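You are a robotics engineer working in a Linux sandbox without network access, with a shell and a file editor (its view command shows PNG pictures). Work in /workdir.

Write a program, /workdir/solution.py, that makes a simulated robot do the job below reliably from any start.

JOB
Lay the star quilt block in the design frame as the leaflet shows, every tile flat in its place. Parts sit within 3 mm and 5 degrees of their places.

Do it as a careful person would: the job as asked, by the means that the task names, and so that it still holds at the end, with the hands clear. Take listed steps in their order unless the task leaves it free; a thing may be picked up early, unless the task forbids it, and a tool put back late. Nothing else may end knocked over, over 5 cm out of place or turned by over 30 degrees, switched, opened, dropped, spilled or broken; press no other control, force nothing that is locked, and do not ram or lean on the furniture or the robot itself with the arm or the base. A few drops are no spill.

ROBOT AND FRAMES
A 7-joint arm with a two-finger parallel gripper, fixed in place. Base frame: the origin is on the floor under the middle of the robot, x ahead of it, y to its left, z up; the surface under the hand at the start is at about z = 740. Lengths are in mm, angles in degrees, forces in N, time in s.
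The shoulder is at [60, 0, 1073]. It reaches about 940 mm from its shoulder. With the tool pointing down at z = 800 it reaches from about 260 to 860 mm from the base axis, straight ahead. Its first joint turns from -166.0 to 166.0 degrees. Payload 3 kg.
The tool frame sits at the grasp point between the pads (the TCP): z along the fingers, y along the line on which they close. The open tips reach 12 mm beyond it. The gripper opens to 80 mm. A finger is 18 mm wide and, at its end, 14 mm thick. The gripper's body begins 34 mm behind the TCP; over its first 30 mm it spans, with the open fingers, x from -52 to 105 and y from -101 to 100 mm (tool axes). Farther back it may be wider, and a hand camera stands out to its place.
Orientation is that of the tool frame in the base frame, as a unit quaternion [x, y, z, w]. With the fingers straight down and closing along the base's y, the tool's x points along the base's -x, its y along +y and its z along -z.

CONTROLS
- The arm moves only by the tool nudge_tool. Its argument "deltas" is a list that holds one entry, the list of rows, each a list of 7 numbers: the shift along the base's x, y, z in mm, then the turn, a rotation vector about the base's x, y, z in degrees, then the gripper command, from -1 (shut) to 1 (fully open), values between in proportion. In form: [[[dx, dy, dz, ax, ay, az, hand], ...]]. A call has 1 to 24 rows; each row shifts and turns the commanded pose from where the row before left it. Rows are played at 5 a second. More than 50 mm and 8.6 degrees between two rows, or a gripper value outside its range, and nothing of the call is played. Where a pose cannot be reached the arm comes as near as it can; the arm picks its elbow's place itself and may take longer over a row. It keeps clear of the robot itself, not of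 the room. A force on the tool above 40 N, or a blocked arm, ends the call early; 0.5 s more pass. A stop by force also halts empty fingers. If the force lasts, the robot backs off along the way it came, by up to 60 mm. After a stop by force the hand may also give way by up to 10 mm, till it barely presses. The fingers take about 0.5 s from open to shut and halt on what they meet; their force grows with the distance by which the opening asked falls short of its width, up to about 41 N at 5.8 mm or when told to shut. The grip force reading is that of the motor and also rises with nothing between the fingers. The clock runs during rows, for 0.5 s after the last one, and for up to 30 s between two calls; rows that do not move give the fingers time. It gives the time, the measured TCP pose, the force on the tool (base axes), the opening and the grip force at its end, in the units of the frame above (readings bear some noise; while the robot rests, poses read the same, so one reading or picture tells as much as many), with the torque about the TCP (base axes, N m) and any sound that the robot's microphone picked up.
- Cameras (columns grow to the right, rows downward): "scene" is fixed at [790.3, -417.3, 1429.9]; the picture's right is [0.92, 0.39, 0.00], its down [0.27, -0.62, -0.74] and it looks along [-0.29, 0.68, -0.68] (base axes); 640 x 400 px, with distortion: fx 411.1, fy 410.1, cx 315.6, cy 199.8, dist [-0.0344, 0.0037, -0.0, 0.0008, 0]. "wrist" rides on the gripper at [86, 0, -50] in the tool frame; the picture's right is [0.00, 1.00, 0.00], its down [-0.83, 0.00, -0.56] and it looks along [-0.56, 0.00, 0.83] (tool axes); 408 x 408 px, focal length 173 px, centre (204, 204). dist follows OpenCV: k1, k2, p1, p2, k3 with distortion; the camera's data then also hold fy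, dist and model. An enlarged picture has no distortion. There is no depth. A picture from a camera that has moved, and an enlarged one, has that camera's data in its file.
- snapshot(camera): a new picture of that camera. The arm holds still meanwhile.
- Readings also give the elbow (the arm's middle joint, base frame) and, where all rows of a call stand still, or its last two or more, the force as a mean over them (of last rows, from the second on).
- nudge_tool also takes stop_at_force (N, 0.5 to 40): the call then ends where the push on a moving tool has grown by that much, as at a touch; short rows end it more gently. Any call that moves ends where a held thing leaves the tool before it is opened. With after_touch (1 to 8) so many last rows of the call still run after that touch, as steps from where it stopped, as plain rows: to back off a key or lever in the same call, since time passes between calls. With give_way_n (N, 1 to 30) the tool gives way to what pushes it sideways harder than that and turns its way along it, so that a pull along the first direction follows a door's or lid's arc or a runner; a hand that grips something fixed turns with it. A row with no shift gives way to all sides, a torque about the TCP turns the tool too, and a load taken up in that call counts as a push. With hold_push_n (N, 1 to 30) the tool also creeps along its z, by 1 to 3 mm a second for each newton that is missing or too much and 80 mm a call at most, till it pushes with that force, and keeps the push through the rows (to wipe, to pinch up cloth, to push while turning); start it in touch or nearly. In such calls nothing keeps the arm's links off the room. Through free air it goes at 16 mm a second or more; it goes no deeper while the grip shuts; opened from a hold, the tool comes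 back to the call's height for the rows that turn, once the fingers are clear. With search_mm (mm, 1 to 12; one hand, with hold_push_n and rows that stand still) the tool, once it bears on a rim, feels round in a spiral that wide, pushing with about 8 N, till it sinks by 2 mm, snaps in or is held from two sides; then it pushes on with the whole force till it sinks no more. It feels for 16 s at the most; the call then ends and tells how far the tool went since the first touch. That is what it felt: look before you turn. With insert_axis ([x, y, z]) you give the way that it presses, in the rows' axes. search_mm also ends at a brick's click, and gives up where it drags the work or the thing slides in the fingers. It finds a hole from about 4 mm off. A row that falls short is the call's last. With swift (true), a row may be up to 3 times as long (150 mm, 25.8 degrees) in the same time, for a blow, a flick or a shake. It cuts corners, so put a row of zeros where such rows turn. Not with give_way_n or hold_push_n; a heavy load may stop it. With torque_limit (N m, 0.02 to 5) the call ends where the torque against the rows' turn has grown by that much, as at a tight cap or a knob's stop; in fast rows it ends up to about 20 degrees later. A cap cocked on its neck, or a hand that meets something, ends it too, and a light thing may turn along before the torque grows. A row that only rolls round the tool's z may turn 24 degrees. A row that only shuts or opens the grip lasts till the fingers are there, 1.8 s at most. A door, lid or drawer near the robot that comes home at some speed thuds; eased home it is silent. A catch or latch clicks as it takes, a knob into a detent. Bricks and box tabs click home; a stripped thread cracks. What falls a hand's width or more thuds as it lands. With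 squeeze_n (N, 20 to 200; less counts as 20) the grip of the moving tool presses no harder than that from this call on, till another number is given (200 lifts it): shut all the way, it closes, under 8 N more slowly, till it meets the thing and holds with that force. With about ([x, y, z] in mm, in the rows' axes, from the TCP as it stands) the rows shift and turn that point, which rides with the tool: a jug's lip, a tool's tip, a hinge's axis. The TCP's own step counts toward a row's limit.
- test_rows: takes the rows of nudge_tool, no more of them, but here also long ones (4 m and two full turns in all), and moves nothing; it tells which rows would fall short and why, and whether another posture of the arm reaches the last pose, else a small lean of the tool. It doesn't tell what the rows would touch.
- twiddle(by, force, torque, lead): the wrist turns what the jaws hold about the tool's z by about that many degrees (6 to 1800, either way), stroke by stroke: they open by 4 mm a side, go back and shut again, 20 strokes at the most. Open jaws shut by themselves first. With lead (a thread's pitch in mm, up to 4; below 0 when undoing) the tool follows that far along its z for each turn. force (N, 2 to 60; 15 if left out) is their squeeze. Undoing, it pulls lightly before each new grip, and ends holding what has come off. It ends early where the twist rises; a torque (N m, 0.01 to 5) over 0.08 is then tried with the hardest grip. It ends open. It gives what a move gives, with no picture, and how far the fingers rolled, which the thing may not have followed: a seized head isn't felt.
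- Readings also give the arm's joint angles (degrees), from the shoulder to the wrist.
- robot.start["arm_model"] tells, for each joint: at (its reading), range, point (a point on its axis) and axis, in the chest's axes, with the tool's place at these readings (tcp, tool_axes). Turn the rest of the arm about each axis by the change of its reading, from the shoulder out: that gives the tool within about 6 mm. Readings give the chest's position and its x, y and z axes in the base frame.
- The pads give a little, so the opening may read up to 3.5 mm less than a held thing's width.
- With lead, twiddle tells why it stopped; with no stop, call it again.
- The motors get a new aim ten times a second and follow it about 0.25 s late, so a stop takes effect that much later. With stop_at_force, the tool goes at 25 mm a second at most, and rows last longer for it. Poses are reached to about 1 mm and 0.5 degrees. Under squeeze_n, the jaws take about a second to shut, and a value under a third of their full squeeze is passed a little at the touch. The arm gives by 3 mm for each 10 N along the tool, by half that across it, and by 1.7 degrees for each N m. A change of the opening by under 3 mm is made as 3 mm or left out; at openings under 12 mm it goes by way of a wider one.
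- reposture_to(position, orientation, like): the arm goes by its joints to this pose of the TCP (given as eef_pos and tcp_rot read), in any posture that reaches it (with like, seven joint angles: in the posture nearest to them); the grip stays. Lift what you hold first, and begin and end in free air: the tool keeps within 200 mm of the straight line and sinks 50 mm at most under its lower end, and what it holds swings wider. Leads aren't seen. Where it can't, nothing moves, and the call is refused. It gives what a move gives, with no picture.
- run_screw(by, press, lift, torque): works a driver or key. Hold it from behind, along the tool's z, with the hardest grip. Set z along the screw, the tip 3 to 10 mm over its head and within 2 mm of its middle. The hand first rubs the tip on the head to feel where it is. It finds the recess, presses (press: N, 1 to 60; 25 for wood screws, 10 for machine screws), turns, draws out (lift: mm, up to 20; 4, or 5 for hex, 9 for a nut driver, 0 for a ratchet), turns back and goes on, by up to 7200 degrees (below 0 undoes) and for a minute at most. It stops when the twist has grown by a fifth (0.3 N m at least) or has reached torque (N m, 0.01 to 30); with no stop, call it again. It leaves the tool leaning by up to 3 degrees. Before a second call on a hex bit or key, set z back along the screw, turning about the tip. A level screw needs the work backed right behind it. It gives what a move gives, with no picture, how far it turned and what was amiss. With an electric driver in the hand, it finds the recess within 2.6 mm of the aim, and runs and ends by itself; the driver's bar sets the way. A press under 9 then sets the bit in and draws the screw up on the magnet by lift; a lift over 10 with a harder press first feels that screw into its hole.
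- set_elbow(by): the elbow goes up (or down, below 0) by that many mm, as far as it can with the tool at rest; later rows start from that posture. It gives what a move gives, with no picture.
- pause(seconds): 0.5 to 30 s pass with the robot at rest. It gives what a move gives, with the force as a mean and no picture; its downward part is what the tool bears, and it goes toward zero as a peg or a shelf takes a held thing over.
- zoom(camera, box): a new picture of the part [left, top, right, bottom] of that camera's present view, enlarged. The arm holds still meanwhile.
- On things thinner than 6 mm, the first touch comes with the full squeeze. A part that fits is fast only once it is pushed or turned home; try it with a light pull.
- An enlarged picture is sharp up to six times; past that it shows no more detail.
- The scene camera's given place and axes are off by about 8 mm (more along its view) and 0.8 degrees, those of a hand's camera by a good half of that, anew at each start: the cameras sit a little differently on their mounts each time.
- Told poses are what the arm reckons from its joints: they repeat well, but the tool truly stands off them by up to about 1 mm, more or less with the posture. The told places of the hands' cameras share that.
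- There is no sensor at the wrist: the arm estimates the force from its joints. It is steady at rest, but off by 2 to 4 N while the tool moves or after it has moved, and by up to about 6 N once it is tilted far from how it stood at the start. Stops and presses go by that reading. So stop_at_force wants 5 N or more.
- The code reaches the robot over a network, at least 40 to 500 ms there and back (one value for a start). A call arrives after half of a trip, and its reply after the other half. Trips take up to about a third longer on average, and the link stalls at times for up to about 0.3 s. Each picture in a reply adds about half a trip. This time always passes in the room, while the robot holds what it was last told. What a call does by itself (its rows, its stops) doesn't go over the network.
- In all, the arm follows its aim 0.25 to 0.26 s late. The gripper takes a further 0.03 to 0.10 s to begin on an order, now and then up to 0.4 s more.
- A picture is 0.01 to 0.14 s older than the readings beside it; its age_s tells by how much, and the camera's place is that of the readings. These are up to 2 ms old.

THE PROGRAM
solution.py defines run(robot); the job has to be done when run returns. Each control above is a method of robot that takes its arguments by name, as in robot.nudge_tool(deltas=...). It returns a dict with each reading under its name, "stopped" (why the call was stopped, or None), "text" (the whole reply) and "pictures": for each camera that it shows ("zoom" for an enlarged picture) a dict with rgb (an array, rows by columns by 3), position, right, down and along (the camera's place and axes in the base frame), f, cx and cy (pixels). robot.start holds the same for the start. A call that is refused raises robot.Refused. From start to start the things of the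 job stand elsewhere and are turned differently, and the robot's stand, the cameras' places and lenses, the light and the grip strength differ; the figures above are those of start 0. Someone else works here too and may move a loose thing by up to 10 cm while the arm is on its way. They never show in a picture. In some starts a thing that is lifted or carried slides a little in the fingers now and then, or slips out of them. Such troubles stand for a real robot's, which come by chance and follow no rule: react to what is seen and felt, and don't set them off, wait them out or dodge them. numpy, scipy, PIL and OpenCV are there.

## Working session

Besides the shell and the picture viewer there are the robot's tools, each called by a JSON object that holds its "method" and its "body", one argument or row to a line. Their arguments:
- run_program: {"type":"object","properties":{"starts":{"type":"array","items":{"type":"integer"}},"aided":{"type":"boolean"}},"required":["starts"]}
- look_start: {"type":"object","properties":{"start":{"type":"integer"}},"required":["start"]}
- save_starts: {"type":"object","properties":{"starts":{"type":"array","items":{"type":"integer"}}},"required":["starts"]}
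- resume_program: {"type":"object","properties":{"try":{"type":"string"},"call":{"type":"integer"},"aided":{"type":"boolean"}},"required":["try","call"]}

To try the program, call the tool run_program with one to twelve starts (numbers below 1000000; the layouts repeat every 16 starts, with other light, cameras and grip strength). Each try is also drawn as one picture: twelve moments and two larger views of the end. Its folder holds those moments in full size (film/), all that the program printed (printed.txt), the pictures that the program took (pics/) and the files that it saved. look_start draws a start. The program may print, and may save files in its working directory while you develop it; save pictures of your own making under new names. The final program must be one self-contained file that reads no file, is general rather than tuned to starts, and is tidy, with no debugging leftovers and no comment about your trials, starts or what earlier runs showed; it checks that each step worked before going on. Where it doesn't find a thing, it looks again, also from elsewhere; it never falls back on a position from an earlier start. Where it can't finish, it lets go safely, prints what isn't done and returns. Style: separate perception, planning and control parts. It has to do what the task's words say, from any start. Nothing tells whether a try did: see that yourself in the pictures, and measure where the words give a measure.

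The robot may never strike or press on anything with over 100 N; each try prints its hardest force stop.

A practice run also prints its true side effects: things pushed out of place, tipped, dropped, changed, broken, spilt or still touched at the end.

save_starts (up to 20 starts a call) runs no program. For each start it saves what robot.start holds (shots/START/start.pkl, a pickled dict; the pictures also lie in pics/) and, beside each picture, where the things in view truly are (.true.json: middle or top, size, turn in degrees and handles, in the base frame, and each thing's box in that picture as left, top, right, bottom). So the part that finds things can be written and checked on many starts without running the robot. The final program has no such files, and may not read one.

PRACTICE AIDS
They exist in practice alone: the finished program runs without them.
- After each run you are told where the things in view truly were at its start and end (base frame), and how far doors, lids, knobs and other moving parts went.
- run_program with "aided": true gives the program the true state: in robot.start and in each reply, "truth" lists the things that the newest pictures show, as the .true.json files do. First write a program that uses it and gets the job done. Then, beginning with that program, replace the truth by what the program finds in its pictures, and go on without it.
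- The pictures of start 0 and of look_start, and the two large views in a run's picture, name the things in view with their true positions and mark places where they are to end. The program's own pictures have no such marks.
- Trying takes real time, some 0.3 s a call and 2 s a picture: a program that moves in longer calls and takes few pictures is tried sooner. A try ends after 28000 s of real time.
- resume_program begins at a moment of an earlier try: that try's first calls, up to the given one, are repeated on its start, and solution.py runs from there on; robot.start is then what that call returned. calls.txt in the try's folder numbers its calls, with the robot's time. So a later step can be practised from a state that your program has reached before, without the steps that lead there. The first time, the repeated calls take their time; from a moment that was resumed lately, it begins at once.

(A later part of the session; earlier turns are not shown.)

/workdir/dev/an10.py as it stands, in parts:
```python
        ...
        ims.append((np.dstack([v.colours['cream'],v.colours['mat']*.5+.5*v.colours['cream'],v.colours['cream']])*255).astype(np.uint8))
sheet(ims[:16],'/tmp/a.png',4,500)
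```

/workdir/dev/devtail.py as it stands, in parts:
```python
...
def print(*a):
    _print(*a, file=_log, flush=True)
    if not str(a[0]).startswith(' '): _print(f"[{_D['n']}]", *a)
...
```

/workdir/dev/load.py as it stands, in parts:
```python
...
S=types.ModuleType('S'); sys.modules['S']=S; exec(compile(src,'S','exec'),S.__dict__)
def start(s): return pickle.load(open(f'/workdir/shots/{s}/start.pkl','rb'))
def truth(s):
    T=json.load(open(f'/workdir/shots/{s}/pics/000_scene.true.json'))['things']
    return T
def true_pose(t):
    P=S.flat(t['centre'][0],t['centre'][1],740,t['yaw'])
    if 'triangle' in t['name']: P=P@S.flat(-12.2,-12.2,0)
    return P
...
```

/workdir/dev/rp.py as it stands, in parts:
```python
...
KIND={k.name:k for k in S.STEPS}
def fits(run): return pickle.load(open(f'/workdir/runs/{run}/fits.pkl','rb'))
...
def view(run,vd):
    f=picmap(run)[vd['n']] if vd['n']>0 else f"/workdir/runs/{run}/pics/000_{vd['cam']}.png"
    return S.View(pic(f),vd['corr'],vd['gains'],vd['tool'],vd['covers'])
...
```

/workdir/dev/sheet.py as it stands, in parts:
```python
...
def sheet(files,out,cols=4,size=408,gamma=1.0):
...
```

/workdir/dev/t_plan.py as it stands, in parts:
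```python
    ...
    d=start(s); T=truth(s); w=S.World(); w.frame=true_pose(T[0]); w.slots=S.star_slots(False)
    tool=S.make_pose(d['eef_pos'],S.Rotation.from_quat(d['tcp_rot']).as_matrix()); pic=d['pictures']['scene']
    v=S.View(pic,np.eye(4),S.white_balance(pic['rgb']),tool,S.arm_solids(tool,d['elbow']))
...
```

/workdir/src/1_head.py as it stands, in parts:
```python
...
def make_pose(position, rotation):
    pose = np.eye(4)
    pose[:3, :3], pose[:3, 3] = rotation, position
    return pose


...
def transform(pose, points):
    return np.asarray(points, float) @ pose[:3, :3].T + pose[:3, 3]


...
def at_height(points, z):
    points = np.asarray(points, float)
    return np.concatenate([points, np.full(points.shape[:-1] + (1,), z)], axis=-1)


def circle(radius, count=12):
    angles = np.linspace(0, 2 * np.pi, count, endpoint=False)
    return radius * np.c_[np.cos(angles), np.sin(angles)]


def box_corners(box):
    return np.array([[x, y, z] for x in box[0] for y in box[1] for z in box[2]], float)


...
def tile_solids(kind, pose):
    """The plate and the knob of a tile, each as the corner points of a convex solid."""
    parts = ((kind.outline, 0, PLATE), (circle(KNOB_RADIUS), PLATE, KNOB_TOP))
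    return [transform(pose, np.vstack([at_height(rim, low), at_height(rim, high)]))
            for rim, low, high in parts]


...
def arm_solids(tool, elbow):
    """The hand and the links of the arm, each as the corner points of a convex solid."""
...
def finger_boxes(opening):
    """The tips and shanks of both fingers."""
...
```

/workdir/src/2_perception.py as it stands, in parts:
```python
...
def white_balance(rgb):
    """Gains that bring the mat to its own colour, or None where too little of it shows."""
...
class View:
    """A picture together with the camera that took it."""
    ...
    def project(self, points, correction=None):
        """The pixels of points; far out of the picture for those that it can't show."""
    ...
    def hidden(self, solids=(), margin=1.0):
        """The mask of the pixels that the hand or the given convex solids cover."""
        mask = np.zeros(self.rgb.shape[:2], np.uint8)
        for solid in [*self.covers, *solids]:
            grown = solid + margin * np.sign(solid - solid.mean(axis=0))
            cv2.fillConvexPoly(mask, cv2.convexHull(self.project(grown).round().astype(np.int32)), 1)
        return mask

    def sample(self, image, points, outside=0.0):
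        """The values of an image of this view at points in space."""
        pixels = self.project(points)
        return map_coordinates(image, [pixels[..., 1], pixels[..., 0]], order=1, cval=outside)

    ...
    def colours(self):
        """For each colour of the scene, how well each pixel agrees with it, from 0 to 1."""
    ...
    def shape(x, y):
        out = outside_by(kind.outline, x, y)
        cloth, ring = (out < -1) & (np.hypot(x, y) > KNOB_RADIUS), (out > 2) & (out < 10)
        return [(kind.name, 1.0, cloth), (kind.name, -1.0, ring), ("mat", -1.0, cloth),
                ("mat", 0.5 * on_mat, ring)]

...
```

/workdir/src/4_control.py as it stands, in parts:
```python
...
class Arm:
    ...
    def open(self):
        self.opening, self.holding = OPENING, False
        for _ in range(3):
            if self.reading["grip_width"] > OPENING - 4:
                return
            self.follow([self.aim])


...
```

{"method": "save_starts", "body": {
  "starts": [120,121,122,123,124,125,126,127,128,129,130,131,132,133,134,135,136,137,138,139]
}}

```text
shots/120: start.pkl, pics/000_scene.true.json, pics/000_wrist.true.json
shots/121: start.pkl, pics/000_scene.true.json, pics/000_wrist.true.json
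shots/122: start.pkl, pics/000_scene.true.json, pics/000_wrist.true.json
shots/123: start.pkl, pics/000_scene.true.json, pics/000_wrist.true.json
shots/124: start.pkl, pics/000_scene.true.json, pics/000_wrist.true.json
shots/125: start.pkl, pics/000_scene.true.json, pics/000_wrist.true.json
shots/126: start.pkl, pics/000_scene.true.json, pics/000_wrist.true.json
shots/127: start.pkl, pics/000_scene.true.json, pics/000_wrist.true.json
shots/128: start.pkl, pics/000_scene.true.json, pics/000_wrist.true.json
shots/129: start.pkl, pics/000_scene.true.json, pics/000_wrist.true.json
shots/130: start.pkl, pics/000_scene.true.json, pics/000_wrist.true.json
shots/131: start.pkl, pics/000_scene.true.json, pics/000_wrist.true.json
shots/132: start.pkl, pics/000_scene.true.json, pics/000_wrist.true.json
shots/133: start.pkl, pics/000_scene.true.json, pics/000_wrist.true.json
shots/134: start.pkl, pics/000_scene.true.json, pics/000_wrist.true.json
shots/135: start.pkl, pics/000_scene.true.json, pics/000_wrist.true.json
shots/136: start.pkl, pics/000_scene.true.json, pics/000_wrist.true.json
shots/137: start.pkl, pics/000_scene.true.json, pics/000_wrist.true.json
shots/138: start.pkl, pics/000_scene.true.json, pics/000_wrist.true.json
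shots/139: start.pkl, pics/000_scene.true.json, pics/000_wrist.true.json
```

{"method": "save_starts", "body": {
  "starts": [140,141,142,143,144,145,146,147,148,149,150,151,152,153,154,155,156,157,158,159]
}}

```text
shots/140: start.pkl, pics/000_scene.true.json, pics/000_wrist.true.json
shots/141: start.pkl, pics/000_scene.true.json, pics/000_wrist.true.json
shots/142: start.pkl, pics/000_scene.true.json, pics/000_wrist.true.json
shots/143: start.pkl, pics/000_scene.true.json, pics/000_wrist.true.json
shots/144: start.pkl, pics/000_scene.true.json, pics/000_wrist.true.json
shots/145: start.pkl, pics/000_scene.true.json, pics/000_wrist.true.json
shots/146: start.pkl, pics/000_scene.true.json, pics/000_wrist.true.json
shots/147: start.pkl, pics/000_scene.true.json, pics/000_wrist.true.json
shots/148: start.pkl, pics/000_scene.true.json, pics/000_wrist.true.json
shots/149: start.pkl, pics/000_scene.true.json, pics/000_wrist.true.json
shots/150: start.pkl, pics/000_scene.true.json, pics/000_wrist.true.json
shots/151: start.pkl, pics/000_scene.true.json, pics/000_wrist.true.json
shots/152: start.pkl, pics/000_scene.true.json, pics/000_wrist.true.json
shots/153: start.pkl, pics/000_scene.true.json, pics/000_wrist.true.json
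shots/154: start.pkl, pics/000_scene.true.json, pics/000_wrist.true.json
shots/155: start.pkl, pics/000_scene.true.json, pics/000_wrist.true.json
shots/156: start.pkl, pics/000_scene.true.json, pics/000_wrist.true.json
shots/157: start.pkl, pics/000_scene.true.json, pics/000_wrist.true.json
shots/158: start.pkl, pics/000_scene.true.json, pics/000_wrist.true.json
shots/159: start.pkl, pics/000_scene.true.json, pics/000_wrist.true.json
```

{"method": "save_starts", "body": {
  "starts": [17,18,160,161,162,163,164,165,166,167,168,169,170,171,172,173,174,175,176,177]
}}

```text
shots/17: start.pkl, pics/000_scene.true.json, pics/000_wrist.true.json
shots/18: start.pkl, pics/000_scene.true.json, pics/000_wrist.true.json
shots/160: start.pkl, pics/000_scene.true.json, pics/000_wrist.true.json
shots/161: start.pkl, pics/000_scene.true.json, pics/000_wrist.true.json
shots/162: start.pkl, pics/000_scene.true.json, pics/000_wrist.true.json
shots/163: start.pkl, pics/000_scene.true.json, pics/000_wrist.true.json
shots/164: start.pkl, pics/000_scene.true.json, pics/000_wrist.true.json
shots/165: start.pkl, pics/000_scene.true.json, pics/000_wrist.true.json
shots/166: start.pkl, pics/000_scene.true.json, pics/000_wrist.true.json
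shots/167: start.pkl, pics/000_scene.true.json, pics/000_wrist.true.json
shots/168: start.pkl, pics/000_scene.true.json, pics/000_wrist.true.json
shots/169: start.pkl, pics/000_scene.true.json, pics/000_wrist.true.json
shots/170: start.pkl, pics/000_scene.true.json, pics/000_wrist.true.json
shots/171: start.pkl, pics/000_scene.true.json, pics/000_wrist.true.json
shots/172: start.pkl, pics/000_scene.true.json, pics/000_wrist.true.json
shots/173: start.pkl, pics/000_scene.true.json, pics/000_wrist.true.json
shots/174: start.pkl, pics/000_scene.true.json, pics/000_wrist.true.json
shots/175: start.pkl, pics/000_scene.true.json, pics/000_wrist.true.json
shots/176: start.pkl, pics/000_scene.true.json, pics/000_wrist.true.json
shots/177: start.pkl, pics/000_scene.true.json, pics/000_wrist.true.json
```

```bash
cd /workdir/dev; cat > col3.py <<'E'
from rp import *
import matplotlib; matplotlib.use('Agg'); import matplotlib.pyplot as plt
ALL=sorted(int(x) for x in os.listdir('/workdir/shots'))
rec=[]
for s in ALL:
    d=start(s); T=truth(s); tool=S.make_pose(d['eef_pos'],S.Rotation.from_quat(d['tcp_rot']).as_matrix())
    for cam in ('scene','wrist'):
        pic=d['pictures'][cam]; g=S.white_balance(pic['rgb'])
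        if g is None: print(s,cam,'no wb'); continue
        cov=S.arm_solids(tool,d['elbow']) if cam=='scene' else [S.transform(tool,S.box_corners(b)) for b in [*S.finger_boxes(80),S.PALM]]
        v=S.View(pic,np.eye(4),g,tool,cov); hid=v.hidden()
        bl=cv2.GaussianBlur(v.rgb,(0,0),.7)+.02
        for t in T:
            if 'tile' not in t['name']: continue
            k=KIND[t['name'].split()[0]]; P=true_pose(t)
            c=v.project(S.transform(P,[0,0,8])); 
            if not(15<c[0]<v.rgb.shape[1]-15 and 15<c[1]<v.rgb.shape[0]-15): continue
            # pixels near tile that are not mat
            big=np.zeros(hid.shape,np.uint8); cv2.fillConvexPoly(big,v.project(S.transform(P,S.at_height(S.circle(48),8))).astype(np.int32),1)
            if (big&hid).any(): continue
            m=big&(v.colours['mat']<.3); m=cv2.erode(m.astype(np.uint8),np.ones((3,3),np.uint8))
            if m.sum()<25 or m.sum()>.6*big.sum(): continue
            px=bl[m>0]; med=np.median(px,axis=0); ring=np.median(bl[(big>0)&(v.colours['mat']>.8)],axis=0)
            rec.append((s,cam,k.name,med,ring,px[np.random.permutation(len(px))[:25]]))
pickle.dump(rec,open('/tmp/rec.pkl','wb'))
fig,ax=plt.subplots(2,2,figsize=(18,16)); C=dict(yellow='y',red='r',cream='k',blue='b')
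for k,c in C.items():
    M=np.array([r[3] for r in rec if r[2]==k]); R=np.array([r[4] for r in rec if r[2]==k]); X=np.vstack([r[5] for r in rec if r[2]==k])
    ax[0,0].plot(np.log(M[:,0]/M[:,1]),np.log(M[:,2]/M[:,1]),c+'.',ms=3); ax[0,0].plot(np.log(R[:,0]/R[:,1]),np.log(R[:,2]/R[:,1]),'g.',ms=2)
    ax[0,1].plot(np.log(X[:,0]/X[:,1]),np.log(X[:,2]/X[:,1]),c+',',alpha=.5)
    ax[1,0].plot(np.log(M[:,0]/M[:,2]),M.min(axis=1),c+'.',ms=3)
    if k in('cream','blue'): ax[1,1].plot(np.log(X[:,0]/X[:,2]),X[:,0],c+',')
for a in ax.flat: a.grid()
ax[0,1].set_xlim(-.8,1.5); ax[0,1].set_ylim(-1.2,.7)
plt.tight_layout(); plt.savefig('/tmp/a.png',dpi=90)
E
python3 col3.py
```

```text
Traceback (most recent call last):
  File "/workdir/dev/col3.py", line 2, in <module>
    import matplotlib; matplotlib.use('Agg'); import matplotlib.pyplot as plt
    ^^^^^^^^^^^^^^^^^
ModuleNotFoundError: No module named 'matplotlib'
```

View /tmp/a.png

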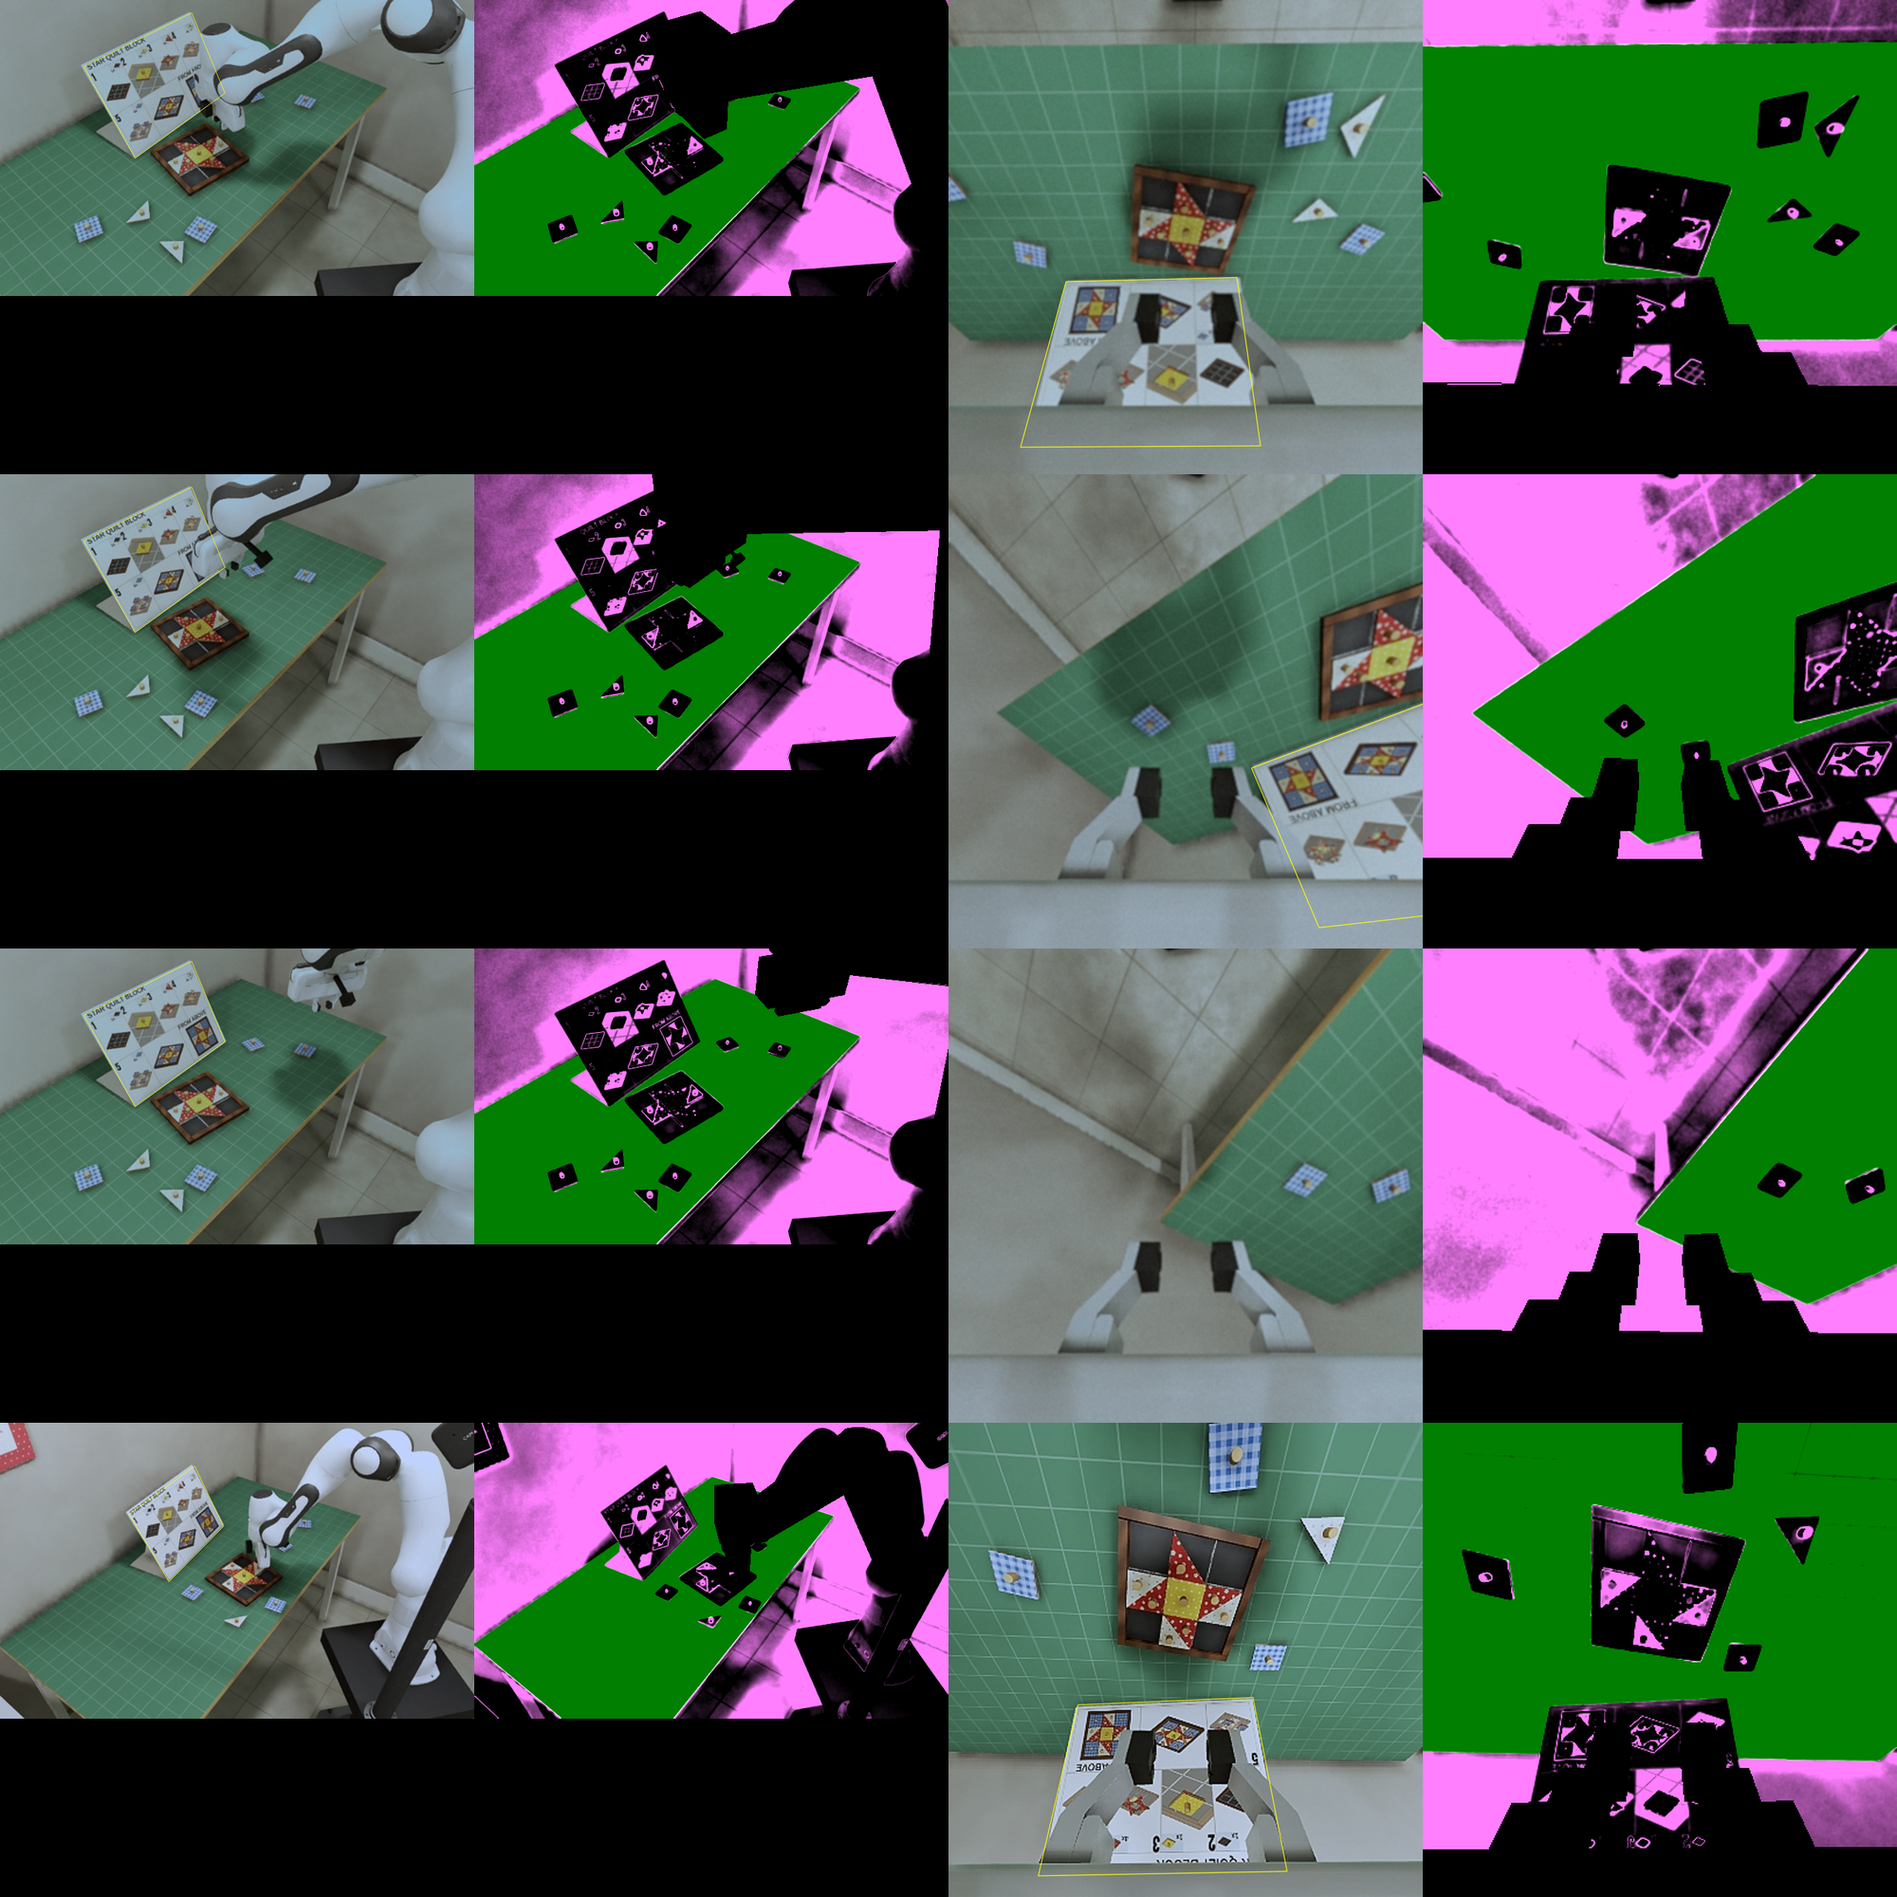

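```bash
cd /workdir/dev; cat > plot.py <<'E'
import numpy as np,cv2
def scatter(sets,xl,yl,title='',n=650):
    im=np.full((n,n,3),255,np.uint8)
    f=lambda x,y:(((np.asarray(x)-xl[0])/(xl[1]-xl[0])*n).astype(int),(n-(np.asarray(y)-yl[0])/(yl[1]-yl[0])*n).astype(int))
    for lim,ax in((xl,0),(yl,1)):
        st=.1 if lim[1]-lim[0]<1.3 else .2
        for t in np.arange(np.ceil(lim[0]/st),lim[1]/st)*st:
            u=int(f(t,t)[ax]); cv2.line(im,(u,0) if ax==0 else (0,u),(u,n) if ax==0 else (n,u),(220,220,220))
            cv2.putText(im,f'{t:.1f}',(u-10,n-4) if ax==0 else (0,u+4),0,.38,(0,0,0))
    for x,y,c,r in sets:
        for u,v in zip(*f(x,y)): cv2.circle(im,(int(u),int(v)),r,c,-1)
    cv2.putText(im,title,(40,15),0,.5,(0,0,0)); return im
E
python3 - <<'E'
s=open('col3.py').read()
s=s.replace("import matplotlib; matplotlib.use('Agg'); import matplotlib.pyplot as plt","from plot import scatter")
s=s[:s.index('fig,ax')]+'''
C=dict(yellow=(200,180,0),red=(255,0,0),cream=(0,0,0),blue=(0,0,255)); P=[[],[],[],[]]; lg=lambda M,a,b:np.log(M[:,a]/M[:,b])
for k,c in C.items():
    M=np.array([r[3] for r in rec if r[2]==k]); R=np.array([r[4] for r in rec if r[2]==k]); X=np.vstack([r[5] for r in rec if r[2]==k])
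    P[0]+=[(lg(M,0,1),lg(M,2,1),c,1),(lg(R,0,1),lg(R,2,1),(0,160,0),1)]; P[1]+=[(lg(X,0,1),lg(X,2,1),c,0)]
    P[2]+=[(lg(M,0,2),M.min(axis=1),c,1)]
    if k in('cream','blue'): P[3]+=[(lg(X,0,2),X[:,0],c,0)]
sheet([scatter(P[0],(-.8,1.3),(-1.2,.6),'median r/g b/g'),scatter(P[1],(-.8,1.3),(-1.2,.6),'pixels'),scatter(P[2],(-.8,1.4),(0,2.2),'median r/b, min'),scatter(P[3],(-.8,.4),(0,2.2),'pixels r/b, r')],'/tmp/b.png',2,650)
'''
open('col3.py','w').write(s)
E
python3 col3.py
```

```text
(no output)
```

View /tmp/b.png

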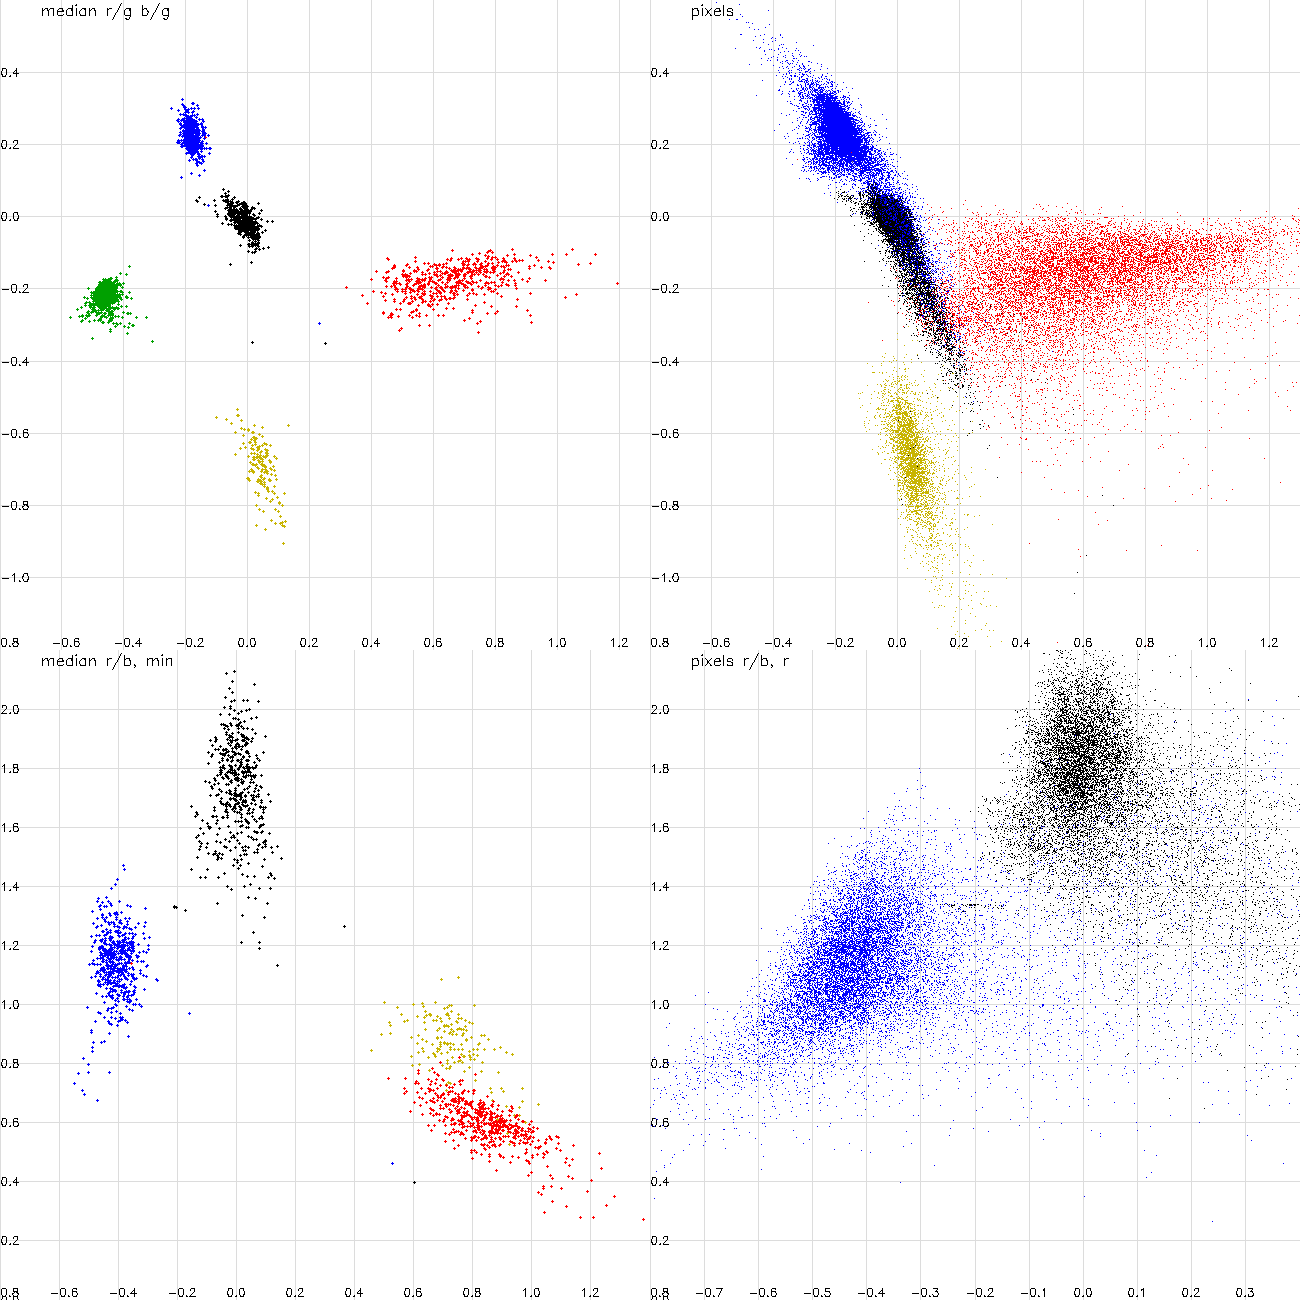

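```bash
cd /workdir/dev; cat > col4.py <<'E'
from rp import *
rec=pickle.load(open('/tmp/rec.pkl','rb')); out={}
for s,cam,k,med,ring,_ in rec: out.setdefault((s,cam),{}).setdefault(k,[]).append(med)
rows=[]
for (s,cam),o in out.items():
    if 'cream' in o and 'blue' in o:
        g=S.white_balance(start(s)['pictures'][cam]['rgb']); c=np.median(o['cream'],0); b=np.median(o['blue'],0)
        rows.append((np.log(c[0]/c[2]),np.log(b[0]/b[2]),s,cam,(S.MAT_COLOUR/g).round(),((c-.02)/g).round(),((b-.02)/g).round()))
rows.sort(key=lambda r:r[0])
for r in rows[:10]+rows[-6:]: print(f'{r[0]:.2f} {r[1]:.2f}',*r[2:])
print(np.corrcoef([r[0] for r in rows],[r[1] for r in rows])[0,1]); M=np.array([r[4] for r in rows]); print(M.min(0),M.max(0),(M[:,1]/M[:,0]).min(),(M[:,1]/M[:,2]).min())
E
python3 col4.py
```

```text
-0.21 -0.43 17 scene [118. 156. 107.] [253. 239. 216.] [188. 190. 201.]
-0.15 -0.40 17 wrist [ 97. 140.  99.] [228. 224. 208.] [161. 174. 189.]
-0.12 -0.47 155 wrist [ 92. 139.  96.] [238. 234. 214.] [144. 164. 185.]
-0.12 -0.46 155 scene [ 92. 138.  93.] [235. 230. 204.] [161. 184. 198.]
-0.11 -0.43 18 wrist [ 91. 139.  96.] [240. 237. 217.] [164. 186. 204.]
-0.11 -0.42 18 scene [ 93. 139.  92.] [230. 224. 195.] [158. 175. 183.]
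-0.11 -0.37 132 wrist [102. 154. 110.] [251. 249. 230.] [178. 198. 215.]
-0.11 -0.43 177 scene [ 93. 136.  92.] [232. 222. 196.] [164. 179. 191.]
-0.10 -0.41 167 wrist [101. 143. 102.] [233. 222. 199.] [172. 184. 200.]
-0.09 -0.47 157 wrist [ 74. 110.  73.] [220. 209. 182.] [141. 156. 171.]
0.09 -0.33 172 scene [ 75. 121.  92.] [210. 204. 180.] [138. 163. 181.]
0.09 -0.37 111 scene [ 73. 126. 102.] [224. 230. 219.] [140. 176. 217.]
0.09 -0.41 171 wrist [ 62. 100.  73.] [204. 192. 167.] [126. 145. 172.]
0.09 -0.40 156 scene [ 65. 108.  82.] [194. 189. 170.] [123. 147. 177.]
0.10 -0.32 140 wrist [ 78. 134. 107.] [217. 220. 206.] [146. 177. 211.]
0.12 -0.46 134 scene [ 72. 114.  82.] [151. 137. 115.] [129. 151. 179.]
0.4070440096621459
[56. 88. 59.] [118. 156. 121.] 1.3220339 1.1818181
```

```bash
cd /workdir/dev; cat > col5.py <<'E'
from rp import *
rec={}
for run in sorted(os.path.basename(x) for x in glob.glob('/workdir/runs/010*')+glob.glob('/workdir/runs/007*')):
    for e in fits(run):
        if e['what']=='tile' and e['spread']==S.LYING and e['share']>.6:
            v=view(run,e['view']); k=KIND[e['kind']]
            pts=S.transform(e['pose'],S.at_height(np.vstack([s*np.linspace(a,b,8) for s in(.6,.75) for a,b in zip(k.outline,np.roll(k.outline,-1,0))]),8))
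            ok=v.sample(v.hidden([S.tile_solids(k,e['pose'])[1]]).astype('f'),pts,1)<.01
            px=np.array([v.sample(v.rgb[...,i],pts[ok]) for i in range(3)]).T+.02
            rec.setdefault(k.name,[]).append(np.r_[np.median(px,0),v.sample(v.colours[k.name],pts[ok]).mean()])
        if e['what']=='frame' and e['view']['n']<40:
            v=view(run,e['view']); pts=S.transform(e['pose'],[[x,y,9] for x in(-60,0,60) for y in(-60,0,60) if x or y])
            ok=v.sample(v.hidden(e['solids']).astype('f'),pts,1)<.01
            px=np.array([v.sample(cv2.blur(v.rgb[...,i],(3,3)),pts[ok]) for i in range(3)]).T+.02
            if len(px): rec.setdefault('floor',[]).append(np.r_[px[px[:,1].argmax()],0])
for k,r in rec.items():
    r=np.array(r); q=[0,2,10,50,90,100]; print(k,len(r),'low',np.percentile(r[:,:3].min(1),q),'high',np.percentile(r[:,:3].max(1),q),'\n   r/b',np.percentile(np.log(r[:,0]/r[:,2]),q),'b/g',np.percentile(np.log(r[:,2]/r[:,1]),q),'layer',np.percentile(r[:,3],q))
E
python3 col5.py
```

```text
yellow 15 low [0.31 0.32 0.34 0.39 0.51 0.59] high [1.16 1.19 1.27 1.38 1.56 1.72] 
   r/b [1.06 1.06 1.08 1.28 1.35 1.39] b/g [-1.21 -1.21 -1.2  -1.13 -1.02 -0.99] layer [0.92 0.93 0.94 0.97 0.98 0.99]
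floor 49 low [0.38 0.39 0.46 0.66 0.85 1.01] high [0.4  0.42 0.48 0.69 0.91 1.07] 
   r/b [-0.09 -0.09 -0.08 -0.06 -0.04 -0.01] b/g [-0.02  0.01  0.02  0.04  0.05  0.07] layer [0. 0. 0. 0. 0. 0.]
red 94 low [0.12 0.13 0.15 0.21 0.31 0.44] high [0.83 0.86 0.91 1.04 1.33 1.55] 
   r/b [1.26 1.3  1.37 1.64 1.85 1.97] b/g [-1.1  -0.3  -0.17 -0.1  -0.04  0.  ] layer [0.46 0.6  0.8  0.91 0.94 0.96]
cream 84 low [0.76 0.77 1.08 1.36 1.63 1.86] high [1.   1.   1.24 1.48 1.71 1.92] 
   r/b [-0.09 -0.07 -0.    0.08  0.17  0.28] b/g [-0.16 -0.15 -0.11 -0.07 -0.02  0.03] layer [0.57 0.7  0.88 1.   1.   1.  ]
blue 59 low [0.53 0.57 0.62 0.79 0.99 1.16] high [0.92 0.96 1.07 1.33 1.65 1.83] 
   r/b [-0.57 -0.56 -0.55 -0.52 -0.48 -0.45] b/g [0.23 0.25 0.26 0.29 0.32 0.33] layer [1. 1. 1. 1. 1. 1.]
```

```bash
cd /workdir; f(){ grep -n -B$3 -A$4 "$2" runs/010_start$1/log.txt | sed -E 's/ q \[[^]]*\]//; s/ F \[([^]]*)\]/ F \1/' | cut -c1-190; }; f 25 "SLID cream \[ 3.44" 7 22; echo; f 27 "SLID red" 7 12
```

```text
204-  #178 191.8 rows 1 d [  1.6  -1.2 -23.6] at [379.3, 370.0, 782.1] F 0.7, 0.1, 2.9 w 24.5 
205-  #179 193.2 rows 4 d [  0.    0.  -19.9] at [379.4, 370.3, 761.9] F 0.3, -1.2, 2.0 w 24.5 
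206-  #180 194.2 rows 1 d [0. 0. 0.] at [379.6, 370.4, 762.1] F 0.1, -1.3, 2.3 w 12.2 
207-    refit@182 cream sp1.5 d [-0.09  0.25  0.   -0.07 -0.06 -0.06] 68 1.00 z 740.4 sl 0.2 0.2s | truth off [1.1 0.3 0.4] -1.4 tilt 0
208-  #183 195.6 rows 2 d [ 0.   0.  43.6] at [379.0, 370.0, 806.1] F -0.4, 0.0, -0.6 w 12.2 
209-  #184 196.7 rows 3 d [85.  43.8 -0.2] at [464.3, 414.1, 805.7] F -1.7, -0.6, 1.7 w 11.5 
210-    refit@186 cream sp0.25 d [ 3.44 -4.36  2.81 10.6  -1.41 -1.82] 37 0.59 z 786.9 sl 10.6 0.2s | truth off [-0.3 -4.6 22.9] -6.5 tilt 9
211:SLID cream [ 3.44 -4.36  2.81 10.6  -1.41 -1.82] hold [ 0.89 -5.22 18.92]
212-    frame@185 d [ 1.17 -2.07  0.32  0.01 -0.17  0.07] 116 1.00 at [527.87 455.32  43.77]
213-  #187 198.1 rows 2 d [ 5.7  6.8 -3.8] at [470.0, 420.1, 801.4] F -0.2, -0.4, 1.4 w 11.5 
214-    refit@189 cream sp0.25 d [ 0.    0.    0.   -0.    0.01 -0.05] 28 0.44 z 783.5 sl 0.1 0.2s | truth off [ 1.1 -4.1 31.5] -5.2 tilt 18
215-    frame@188 d [-0.37 -0.24  0.23  0.   -0.07 -0.01] 93 1.00 at [527.78 454.89  43.76]
216-  #190 200.2 rows 5 d [ -0.1  -0.3 -23.4] at [469.5, 420.1, 786.9] F 1.2, 0.1, 0.0 w 11.5 stopped in row 5: the force on the tool changed by as much as was asked; the commanded pose now 
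217-  #191 201.3 rows 2 d [ 0.1 -0.  -8.5] at [469.7, 419.9, 786.3] F 0.8, -0.5, 0.2 w 11.5 stopped in row 2: the force on the tool changed by as much as was asked; the commanded pose now li
218-    refit@193 cream sp0.25 d [-0.    0.12  0.05 -0.04 -0.2   1.39] 26 0.41 z 768.8 sl 0.1 0.2s | truth off [ 0.5 -5.1 25.8] -4.8 tilt 11
219-    frame@192 d [-0.18  0.2   0.2  -0.06  0.06  0.02] 68 0.99 at [527.5  454.91  43.79]
220-  #194 202.9 rows 9 d [ -0.2   0.1 -20.1] at [469.4, 419.8, 785.9] F 0.2, 0.0, -0.1 w 11.5 stopped in row 3: the force on the tool changed by as much as was asked; the commanded pose now
221-  #195 204.1 rows 8 d [ -0.1   0.2 -19.7] at [469.6, 420.1, 785.3] F 0.3, -1.3, 0.4 w 11.5 stopped in row 3: the force on the tool changed by as much as was asked; the commanded pose now
222-  #196 205.1 rows 2 d [-0.   0.2 -7.3] at [469.7, 420.1, 784.3] F 0.6, -0.5, 1.4 w 11.5 stopped in row 2: the force on the tool changed by as much as was asked; the commanded pose now li
223-  #197 206.3 rows 2 d [-0.   0.2 -6.3] at [469.7, 420.4, 782.9] F 0.1, -0.7, 2.7 w 11.5 stopped in row 2: the force on the tool changed by as much as was asked; the commanded pose now li
224-    refit@199 cream sp0.25 d [-1.52  3.85  0.06 14.13 16.84  7.1 ] 43 0.73 z 765.6 sl 22.0 0.3s | truth off [ 0.7 -1.5 13.6] 4.9 tilt 1
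225-SLID cream [-1.52  3.85  0.06 14.13 16.84  7.1 ] hold [-1.05 -1.64 18.19]
226-    frame@198 d [ 0.17 -0.2   0.08 -0.04  0.04  0.02] 67 0.99 at [527.76 454.89  43.81]
227-  #200 207.6 rows 1 d [ 0.   0.  23.7] at [469.8, 420.2, 806.1] F -0.5, -0.2, -0.7 w 11.5 
228-  #201 208.8 rows 3 d [ -40.7 -108.8   -5. ] at [429.0, 311.2, 801.6] F 1.0, 0.5, 1.0 w 11.5 
229-  #202 211.3 rows 12 d [  0.   0. -44.] at [429.6, 311.8, 771.2] F 0.0, -1.1, 4.1 w 11.5 stopped in row 10: the force on the tool changed by as much as was asked; the commanded pose now 
230-  #203 212.5 rows 4 d [ -0.1  -0.1 -13.7] at [429.9, 311.5, 771.0] F 0.1, -1.1, 3.7 w 11.5 stopped in row 3: the force on the tool changed by as much as was asked; the commanded pose now
231-   release; in frame [-172.79  -36.85   13.49   24.      2.05  -81.91] bias 0.2 0.7 0.4
232-  #204 213.4 rows 1 d [0. 0. 0.] at [428.6, 311.2, 771.0] F 0.8, -0.3, 2.0 w 24.5 
233-  #205 214.4 rows 2 d [ 0.   0.  42.7] at [429.0, 311.2, 813.3] F -1.3, 0.7, 0.5 w 24.5 

112-  #100 117.8 rows 1 d [  0.1  -3.5 -24.8] at [246.9, 314.1, 782.0] F -2.8, 0.9, 1.8 w 25.0 
113-  #101 119.5 rows 5 d [  0.1   0.  -20.1] at [247.5, 313.6, 761.7] F -2.2, 0.9, 1.5 w 25.0 
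114-  #102 120.5 rows 1 d [0. 0. 0.] at [247.5, 313.6, 761.8] F -2.1, 0.9, 1.5 w 12.2 
115-    refit@104 red sp1.5 d [ 0.2  -0.43  0.18  0.08  0.    0.18] 60 0.82 z 739.5 sl 0.5 0.2s | truth off [-2.2 -1.9 -0.5] -0.7 tilt 0
116-  #105 122.0 rows 2 d [ 0.   0.  44.7] at [247.5, 313.2, 806.8] F -3.2, -0.3, 0.7 w 12.2 
117-  #106 126.6 rows 20 d [250.4  49.6  -0.1] at [497.4, 363.9, 806.7] F -3.4, -0.6, -1.0 w 12.2 
118-    refit@108 red sp0.25 d [-0.52 -0.3  -5.34 -1.95  0.26 -1.72] 59 0.82 z 778.9 sl 1.9 0.2s | truth off [-2.   2.5  0.9] 0.1 tilt 2
119:SLID red [-0.52 -0.3  -5.34 -1.95  0.26 -1.72] hold [-0.34  0.33 27.53]
120-    frame@107 d [0.32 0.16 0.23 0.06 0.05 0.03] 154 0.99 at [455.02 390.07  42.78]
121-  #109 128.1 rows 1 d [-0.5  0.5  5.3] at [497.3, 363.8, 811.5] F -2.7, 0.3, -0.2 w 12.2 
122-    refit@111 red sp0.25 d [ 0.03  0.08  0.02  0.05  0.01 -0.07] 57 0.79 z 784.0 sl 0.2 0.2s | truth off [-1.2  2.1 -0. ] 0.5 tilt 1
123-    frame@110 d [ 0.2  -0.08  0.27  0.03  0.02  0.05] 158 1.00 at [455.23 390.14  42.82]
124-  #112 130.2 rows 5 d [  0.2   0.2 -23.5] at [497.2, 364.0, 788.4] F -2.2, -1.0, 0.2 w 12.2 
125-    refit@114 red sp0.25 d [-0.1   0.01 -0.05 -0.03 -0.01  0.  ] 55 0.76 z 760.4 sl 0.2 0.2s | truth off [-1.4  2.5  0.4] 0.4 tilt 1
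126-    frame@113 d [-0.08  0.27  0.23  0.06  0.01 -0.01] 119 0.91 at [454.99 390.29  42.82]
127-  #115 132.3 rows 5 d [ -0.3   0.1 -11.8] at [496.4, 363.8, 776.9] F -2.7, -0.1, 1.8 w 12.2 
128-   release; in frame [  11.52  -47.51    9.26   -0.26   -0.14 -179.96] bias -1.0 -0.1 -0.1
129-  #116 133.3 rows 1 d [0. 0. 0.] at [496.4, 363.7, 776.7] F -2.9, -0.8, 0.0 w 25.0 
130-  #117 134.4 rows 2 d [ 0.   0.  30.9] at [496.4, 363.6, 806.6] F -1.7, -0.6, -0.1 w 25.0 
131-    frame@118 d [-0.18 -0.16  0.37  0.07  0.05 -0.  ] 161 1.00 at [454.96 390.04  42.82]
```

```bash
cd /workdir; for s in 18 24 27; do grep -B3 -A8 "slipped" runs/010_start$s/log.txt | sed -E 's/ q \[[^]]*\]//; s/ F \[([^]]*)\]/ F \1/' | cut -c1-220; echo; done; grep -B3 -A7 "MOVED@75" runs/010_start23/log.txt | sed -E 's/ q \[[^]]*\]//' | cut -c1-170
```

```text
    refit@100 red sp1.5 d [ 0.79  0.37 -0.08  0.54 -0.35  0.03] 49 0.77 z 739.7 sl 0.2 0.2s | truth off [-2.2  0.2 -0.3] 0.4 tilt 0
  #101 147.0 rows 2 d [ 0.   0.  44.2] at [546.7, 140.5, 806.4] F -0.7, -0.3, -1.2 w 11.9 
  #102 149.4 rows 24 d [-58.4 289.8   0.2] at [530.8, 226.8, 806.2] F 1.1, -0.1, 0.9 w 0.0 stopped in row 8: the held thing left the tool; the commanded pose is now the measured one
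A red tile needs another go: the tile slipped out of the fingers.
   release; in frame [ -58.37 -206.58   43.86   -0.05    0.22   67.85] bias -0.8 -0.2 0.0
  #103 150.7 rows 1 d [0. 0. 0.] at [530.7, 226.7, 806.2] F 0.9, 0.2, 1.1 w 25.1 
   tiles@104 r(530,227)! c(672,402) c(320,764) c(42,622) b(408,628) b(294,342) b(620,222) 2.4s
  #105 157.6 rows 15 d [ 0.2  1.9 48.8] at [530.7, 227.9, 855.7] F 0.6, 0.4, -0.1 w 25.1 
  #108 163.8 rows 11 d [-0.1 -0.1 -0.2] at [531.0, 228.2, 855.6] F 0.3, -0.4, 0.4 w 25.1 
tumbled@[107, 110] [536.27 201.81 739.8    0.33   2.3  125.66] sl 1.9 118 0.61 | truth off [ 0.3 -0.2 -0.2] 0.7 tilt 0 5.4s
   plan red at [536.27 201.81 125.66] r 518 roll 320 tilt 2 strain 0.2 -> slot 10 [481. 466.] roll 117 strain 0.0 0.1s
  #111 174.9 rows 8 d [  7.  -25.1 -49.1] at [538.6, 203.5, 806.6] F -2.0, 1.1, 1.0 w 25.1 

    refit@186 cream sp1.5 d [ 0.47  0.02  0.01 -0.01  0.05  0.31] 52 1.00 z 740.5 sl 0.2 0.2s | truth off [ 1.  -0.   0.5] -0.0 tilt 0
  #187 213.1 rows 2 d [ 0.   0.  43.5] at [62.9, 756.3, 805.0] F 1.0, 2.4, -0.6 w 12.2 
  #188 214.8 rows 11 d [ 455.2 -161.8    0.1] at [242.0, 692.7, 805.6] F -0.6, 2.0, 1.4 w 0.0 stopped in row 5: the held thing left the tool; the commanded pose is now the measured one
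A cream tile needs another go: the tile slipped out of the fingers.
   release; in frame [-50.33 253.85  43.88   0.39  -0.44  41.09] bias 1.0 -0.2 0.3
  #189 215.8 rows 1 d [0. 0. 0.] at [242.3, 692.7, 805.6] F 0.8, 1.0, 1.1 w 25.0 
   tiles@190 b(780,242) b(482,236) b(274,644) b(138,628) c(184,714) 2.8s
   plan cream at [184. 714.  72.] r 725 roll 170 tilt 0 strain 0.0 -> slot 11 [519. 594.] roll 261 strain 0.5 0.1s
  #191 220.0 rows 2 d [-59.   21.5   0.1] at [182.8, 714.1, 806.2] F 0.7, 1.3, 0.2 w 25.0 
    refit@192 cream sp4 d [-0.28 -0.85  0.26 -0.1  -0.15 -2.07] 112 1.00 z 740.3 sl 0.2 0.2s | truth off [0.6 0.2 0.3] -1.1 tilt 0
    locate@192 [182.77 713.55 740.26   0.02  -0.19  75.93] 1.0s
   plan cream at [182.77 713.55  75.93] r 724 roll 170 tilt 0 strain 0.0 -> slot 11 [519. 594.] roll 258 strain 0.5 0.1s

    refit@254 blue sp1.5 d [ 0.22  0.4   0.21 -0.08 -0.07  0.08] 114 1.00 z 740.4 sl 0.1 0.2s | truth off [-1.5  1.   0.4] -0.7 tilt 0
  #255 291.5 rows 2 d [ 0.   0.  43.9] at [778.8, 116.0, 805.6] F -2.3, 0.6, 1.0 w 11.5 
  #256 293.5 rows 11 d [-408.5  276.7    0. ] at [543.6, 276.7, 806.4] F -2.3, 0.1, 2.3 w 0.0 stopped in row 7: the held thing left the tool; the commanded pose is now the measured one
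A blue tile needs another go: the tile slipped out of the fingers.
   release; in frame [ -11.88 -142.68   44.29    0.08    0.06   18.46] bias -0.9 -0.1 -0.0
  #257 294.5 rows 1 d [0. 0. 0.] at [543.9, 276.3, 806.3] F -1.5, 0.2, 2.2 w 25.0 
   tiles@258 b(286,534) b(712,184) b(598,230) 2.8s
   plan blue at [712. 184.  42.] r 677 roll 200 tilt 0 strain 0.0 -> slot 6 [369. 393.] roll 165 strain 0.0 0.1s
  #259 299.2 rows 5 d [169.3 -92.5  -0.4] at [713.3, 184.4, 805.8] F -3.2, 0.7, 1.6 w 25.0 
    refit@260 blue sp4 d [ 1.01  0.2   0.08 -0.01  0.18 -3.01] 160 1.00 z 740.1 sl 0.2 0.2s | truth off [-0.4  0.8  0.1] -1.0 tilt 0
    locate@260 [716.62 186.82 740.08  -0.07   0.16  38.99] 0.5s
   plan blue at [716.62 186.82  38.99] r 683 roll 200 tilt 0 strain 0.0 -> slot 6 [369. 393.] roll 168 strain 0.0 0.1s

   plan red at [510. 246.  18.] r 513 roll 210 tilt 0 strain 0.0 -> slot 4 [661. 135.] roll 297 strain 0.0 0.1s
  #74 89.1 rows 5 d [-187.8   52.5   -0.9] at [510.2, 246.6, 805.9] F [-1.2, -0.9, 1.7] w 25.2 
    refit@75 red sp4 d [ 0.41 -1.03 -0.8   0.02  0.21  1.08] 79 0.66 z 739.2 sl 0.2 0.1s | truth off [-1.7  7.7 -0.8] 0.1 tilt 0
MOVED@75 from [510. 246.] [502.7  171.15 739.2   -0.01   0.21  19.08] 0.3s
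   plan red at [502.7  171.15  19.08] r 475 roll 220 tilt 0 strain 0.0 -> slot 4 [661. 135.] roll 298 strain 0.0 0.1s
  #76 90.6 rows 2 d [ -7.1 -74.9   0.1] at [503.2, 170.5, 806.0] F [-0.2, -0.3, -0.2] w 25.2 
    refit@77 red sp4 d [-0.2   0.51 -0.42 -0.29  0.29 -2.41] 86 0.77 z 739.6 sl 0.4 0.1s | truth off [-1.3  0.7 -0.4] -0.4 tilt 0
MOVED@77 from [503. 171.] [502.35 147.57 739.58  -0.33   0.24  15.59] 0.2s
   plan red at [502.35 147.57  15.59] r 466 roll 220 tilt 0 strain 0.0 -> slot 4 [661. 135.] roll 299 strain 0.0 0.1s
  #78 91.9 rows 1 d [ -0.3 -23.3   0. ] at [503.5, 147.7, 805.9] F [0.0, 0.6, -0.7] w 25.2 
    refit@79 red sp4 d [ 0.17 -0.07 -0.2  -0.23  0.39 -2.56] 69 0.64 z 739.8 sl 0.4 0.1s | truth off [-1.1  0.6 -0.2] -0.6 tilt 0
```

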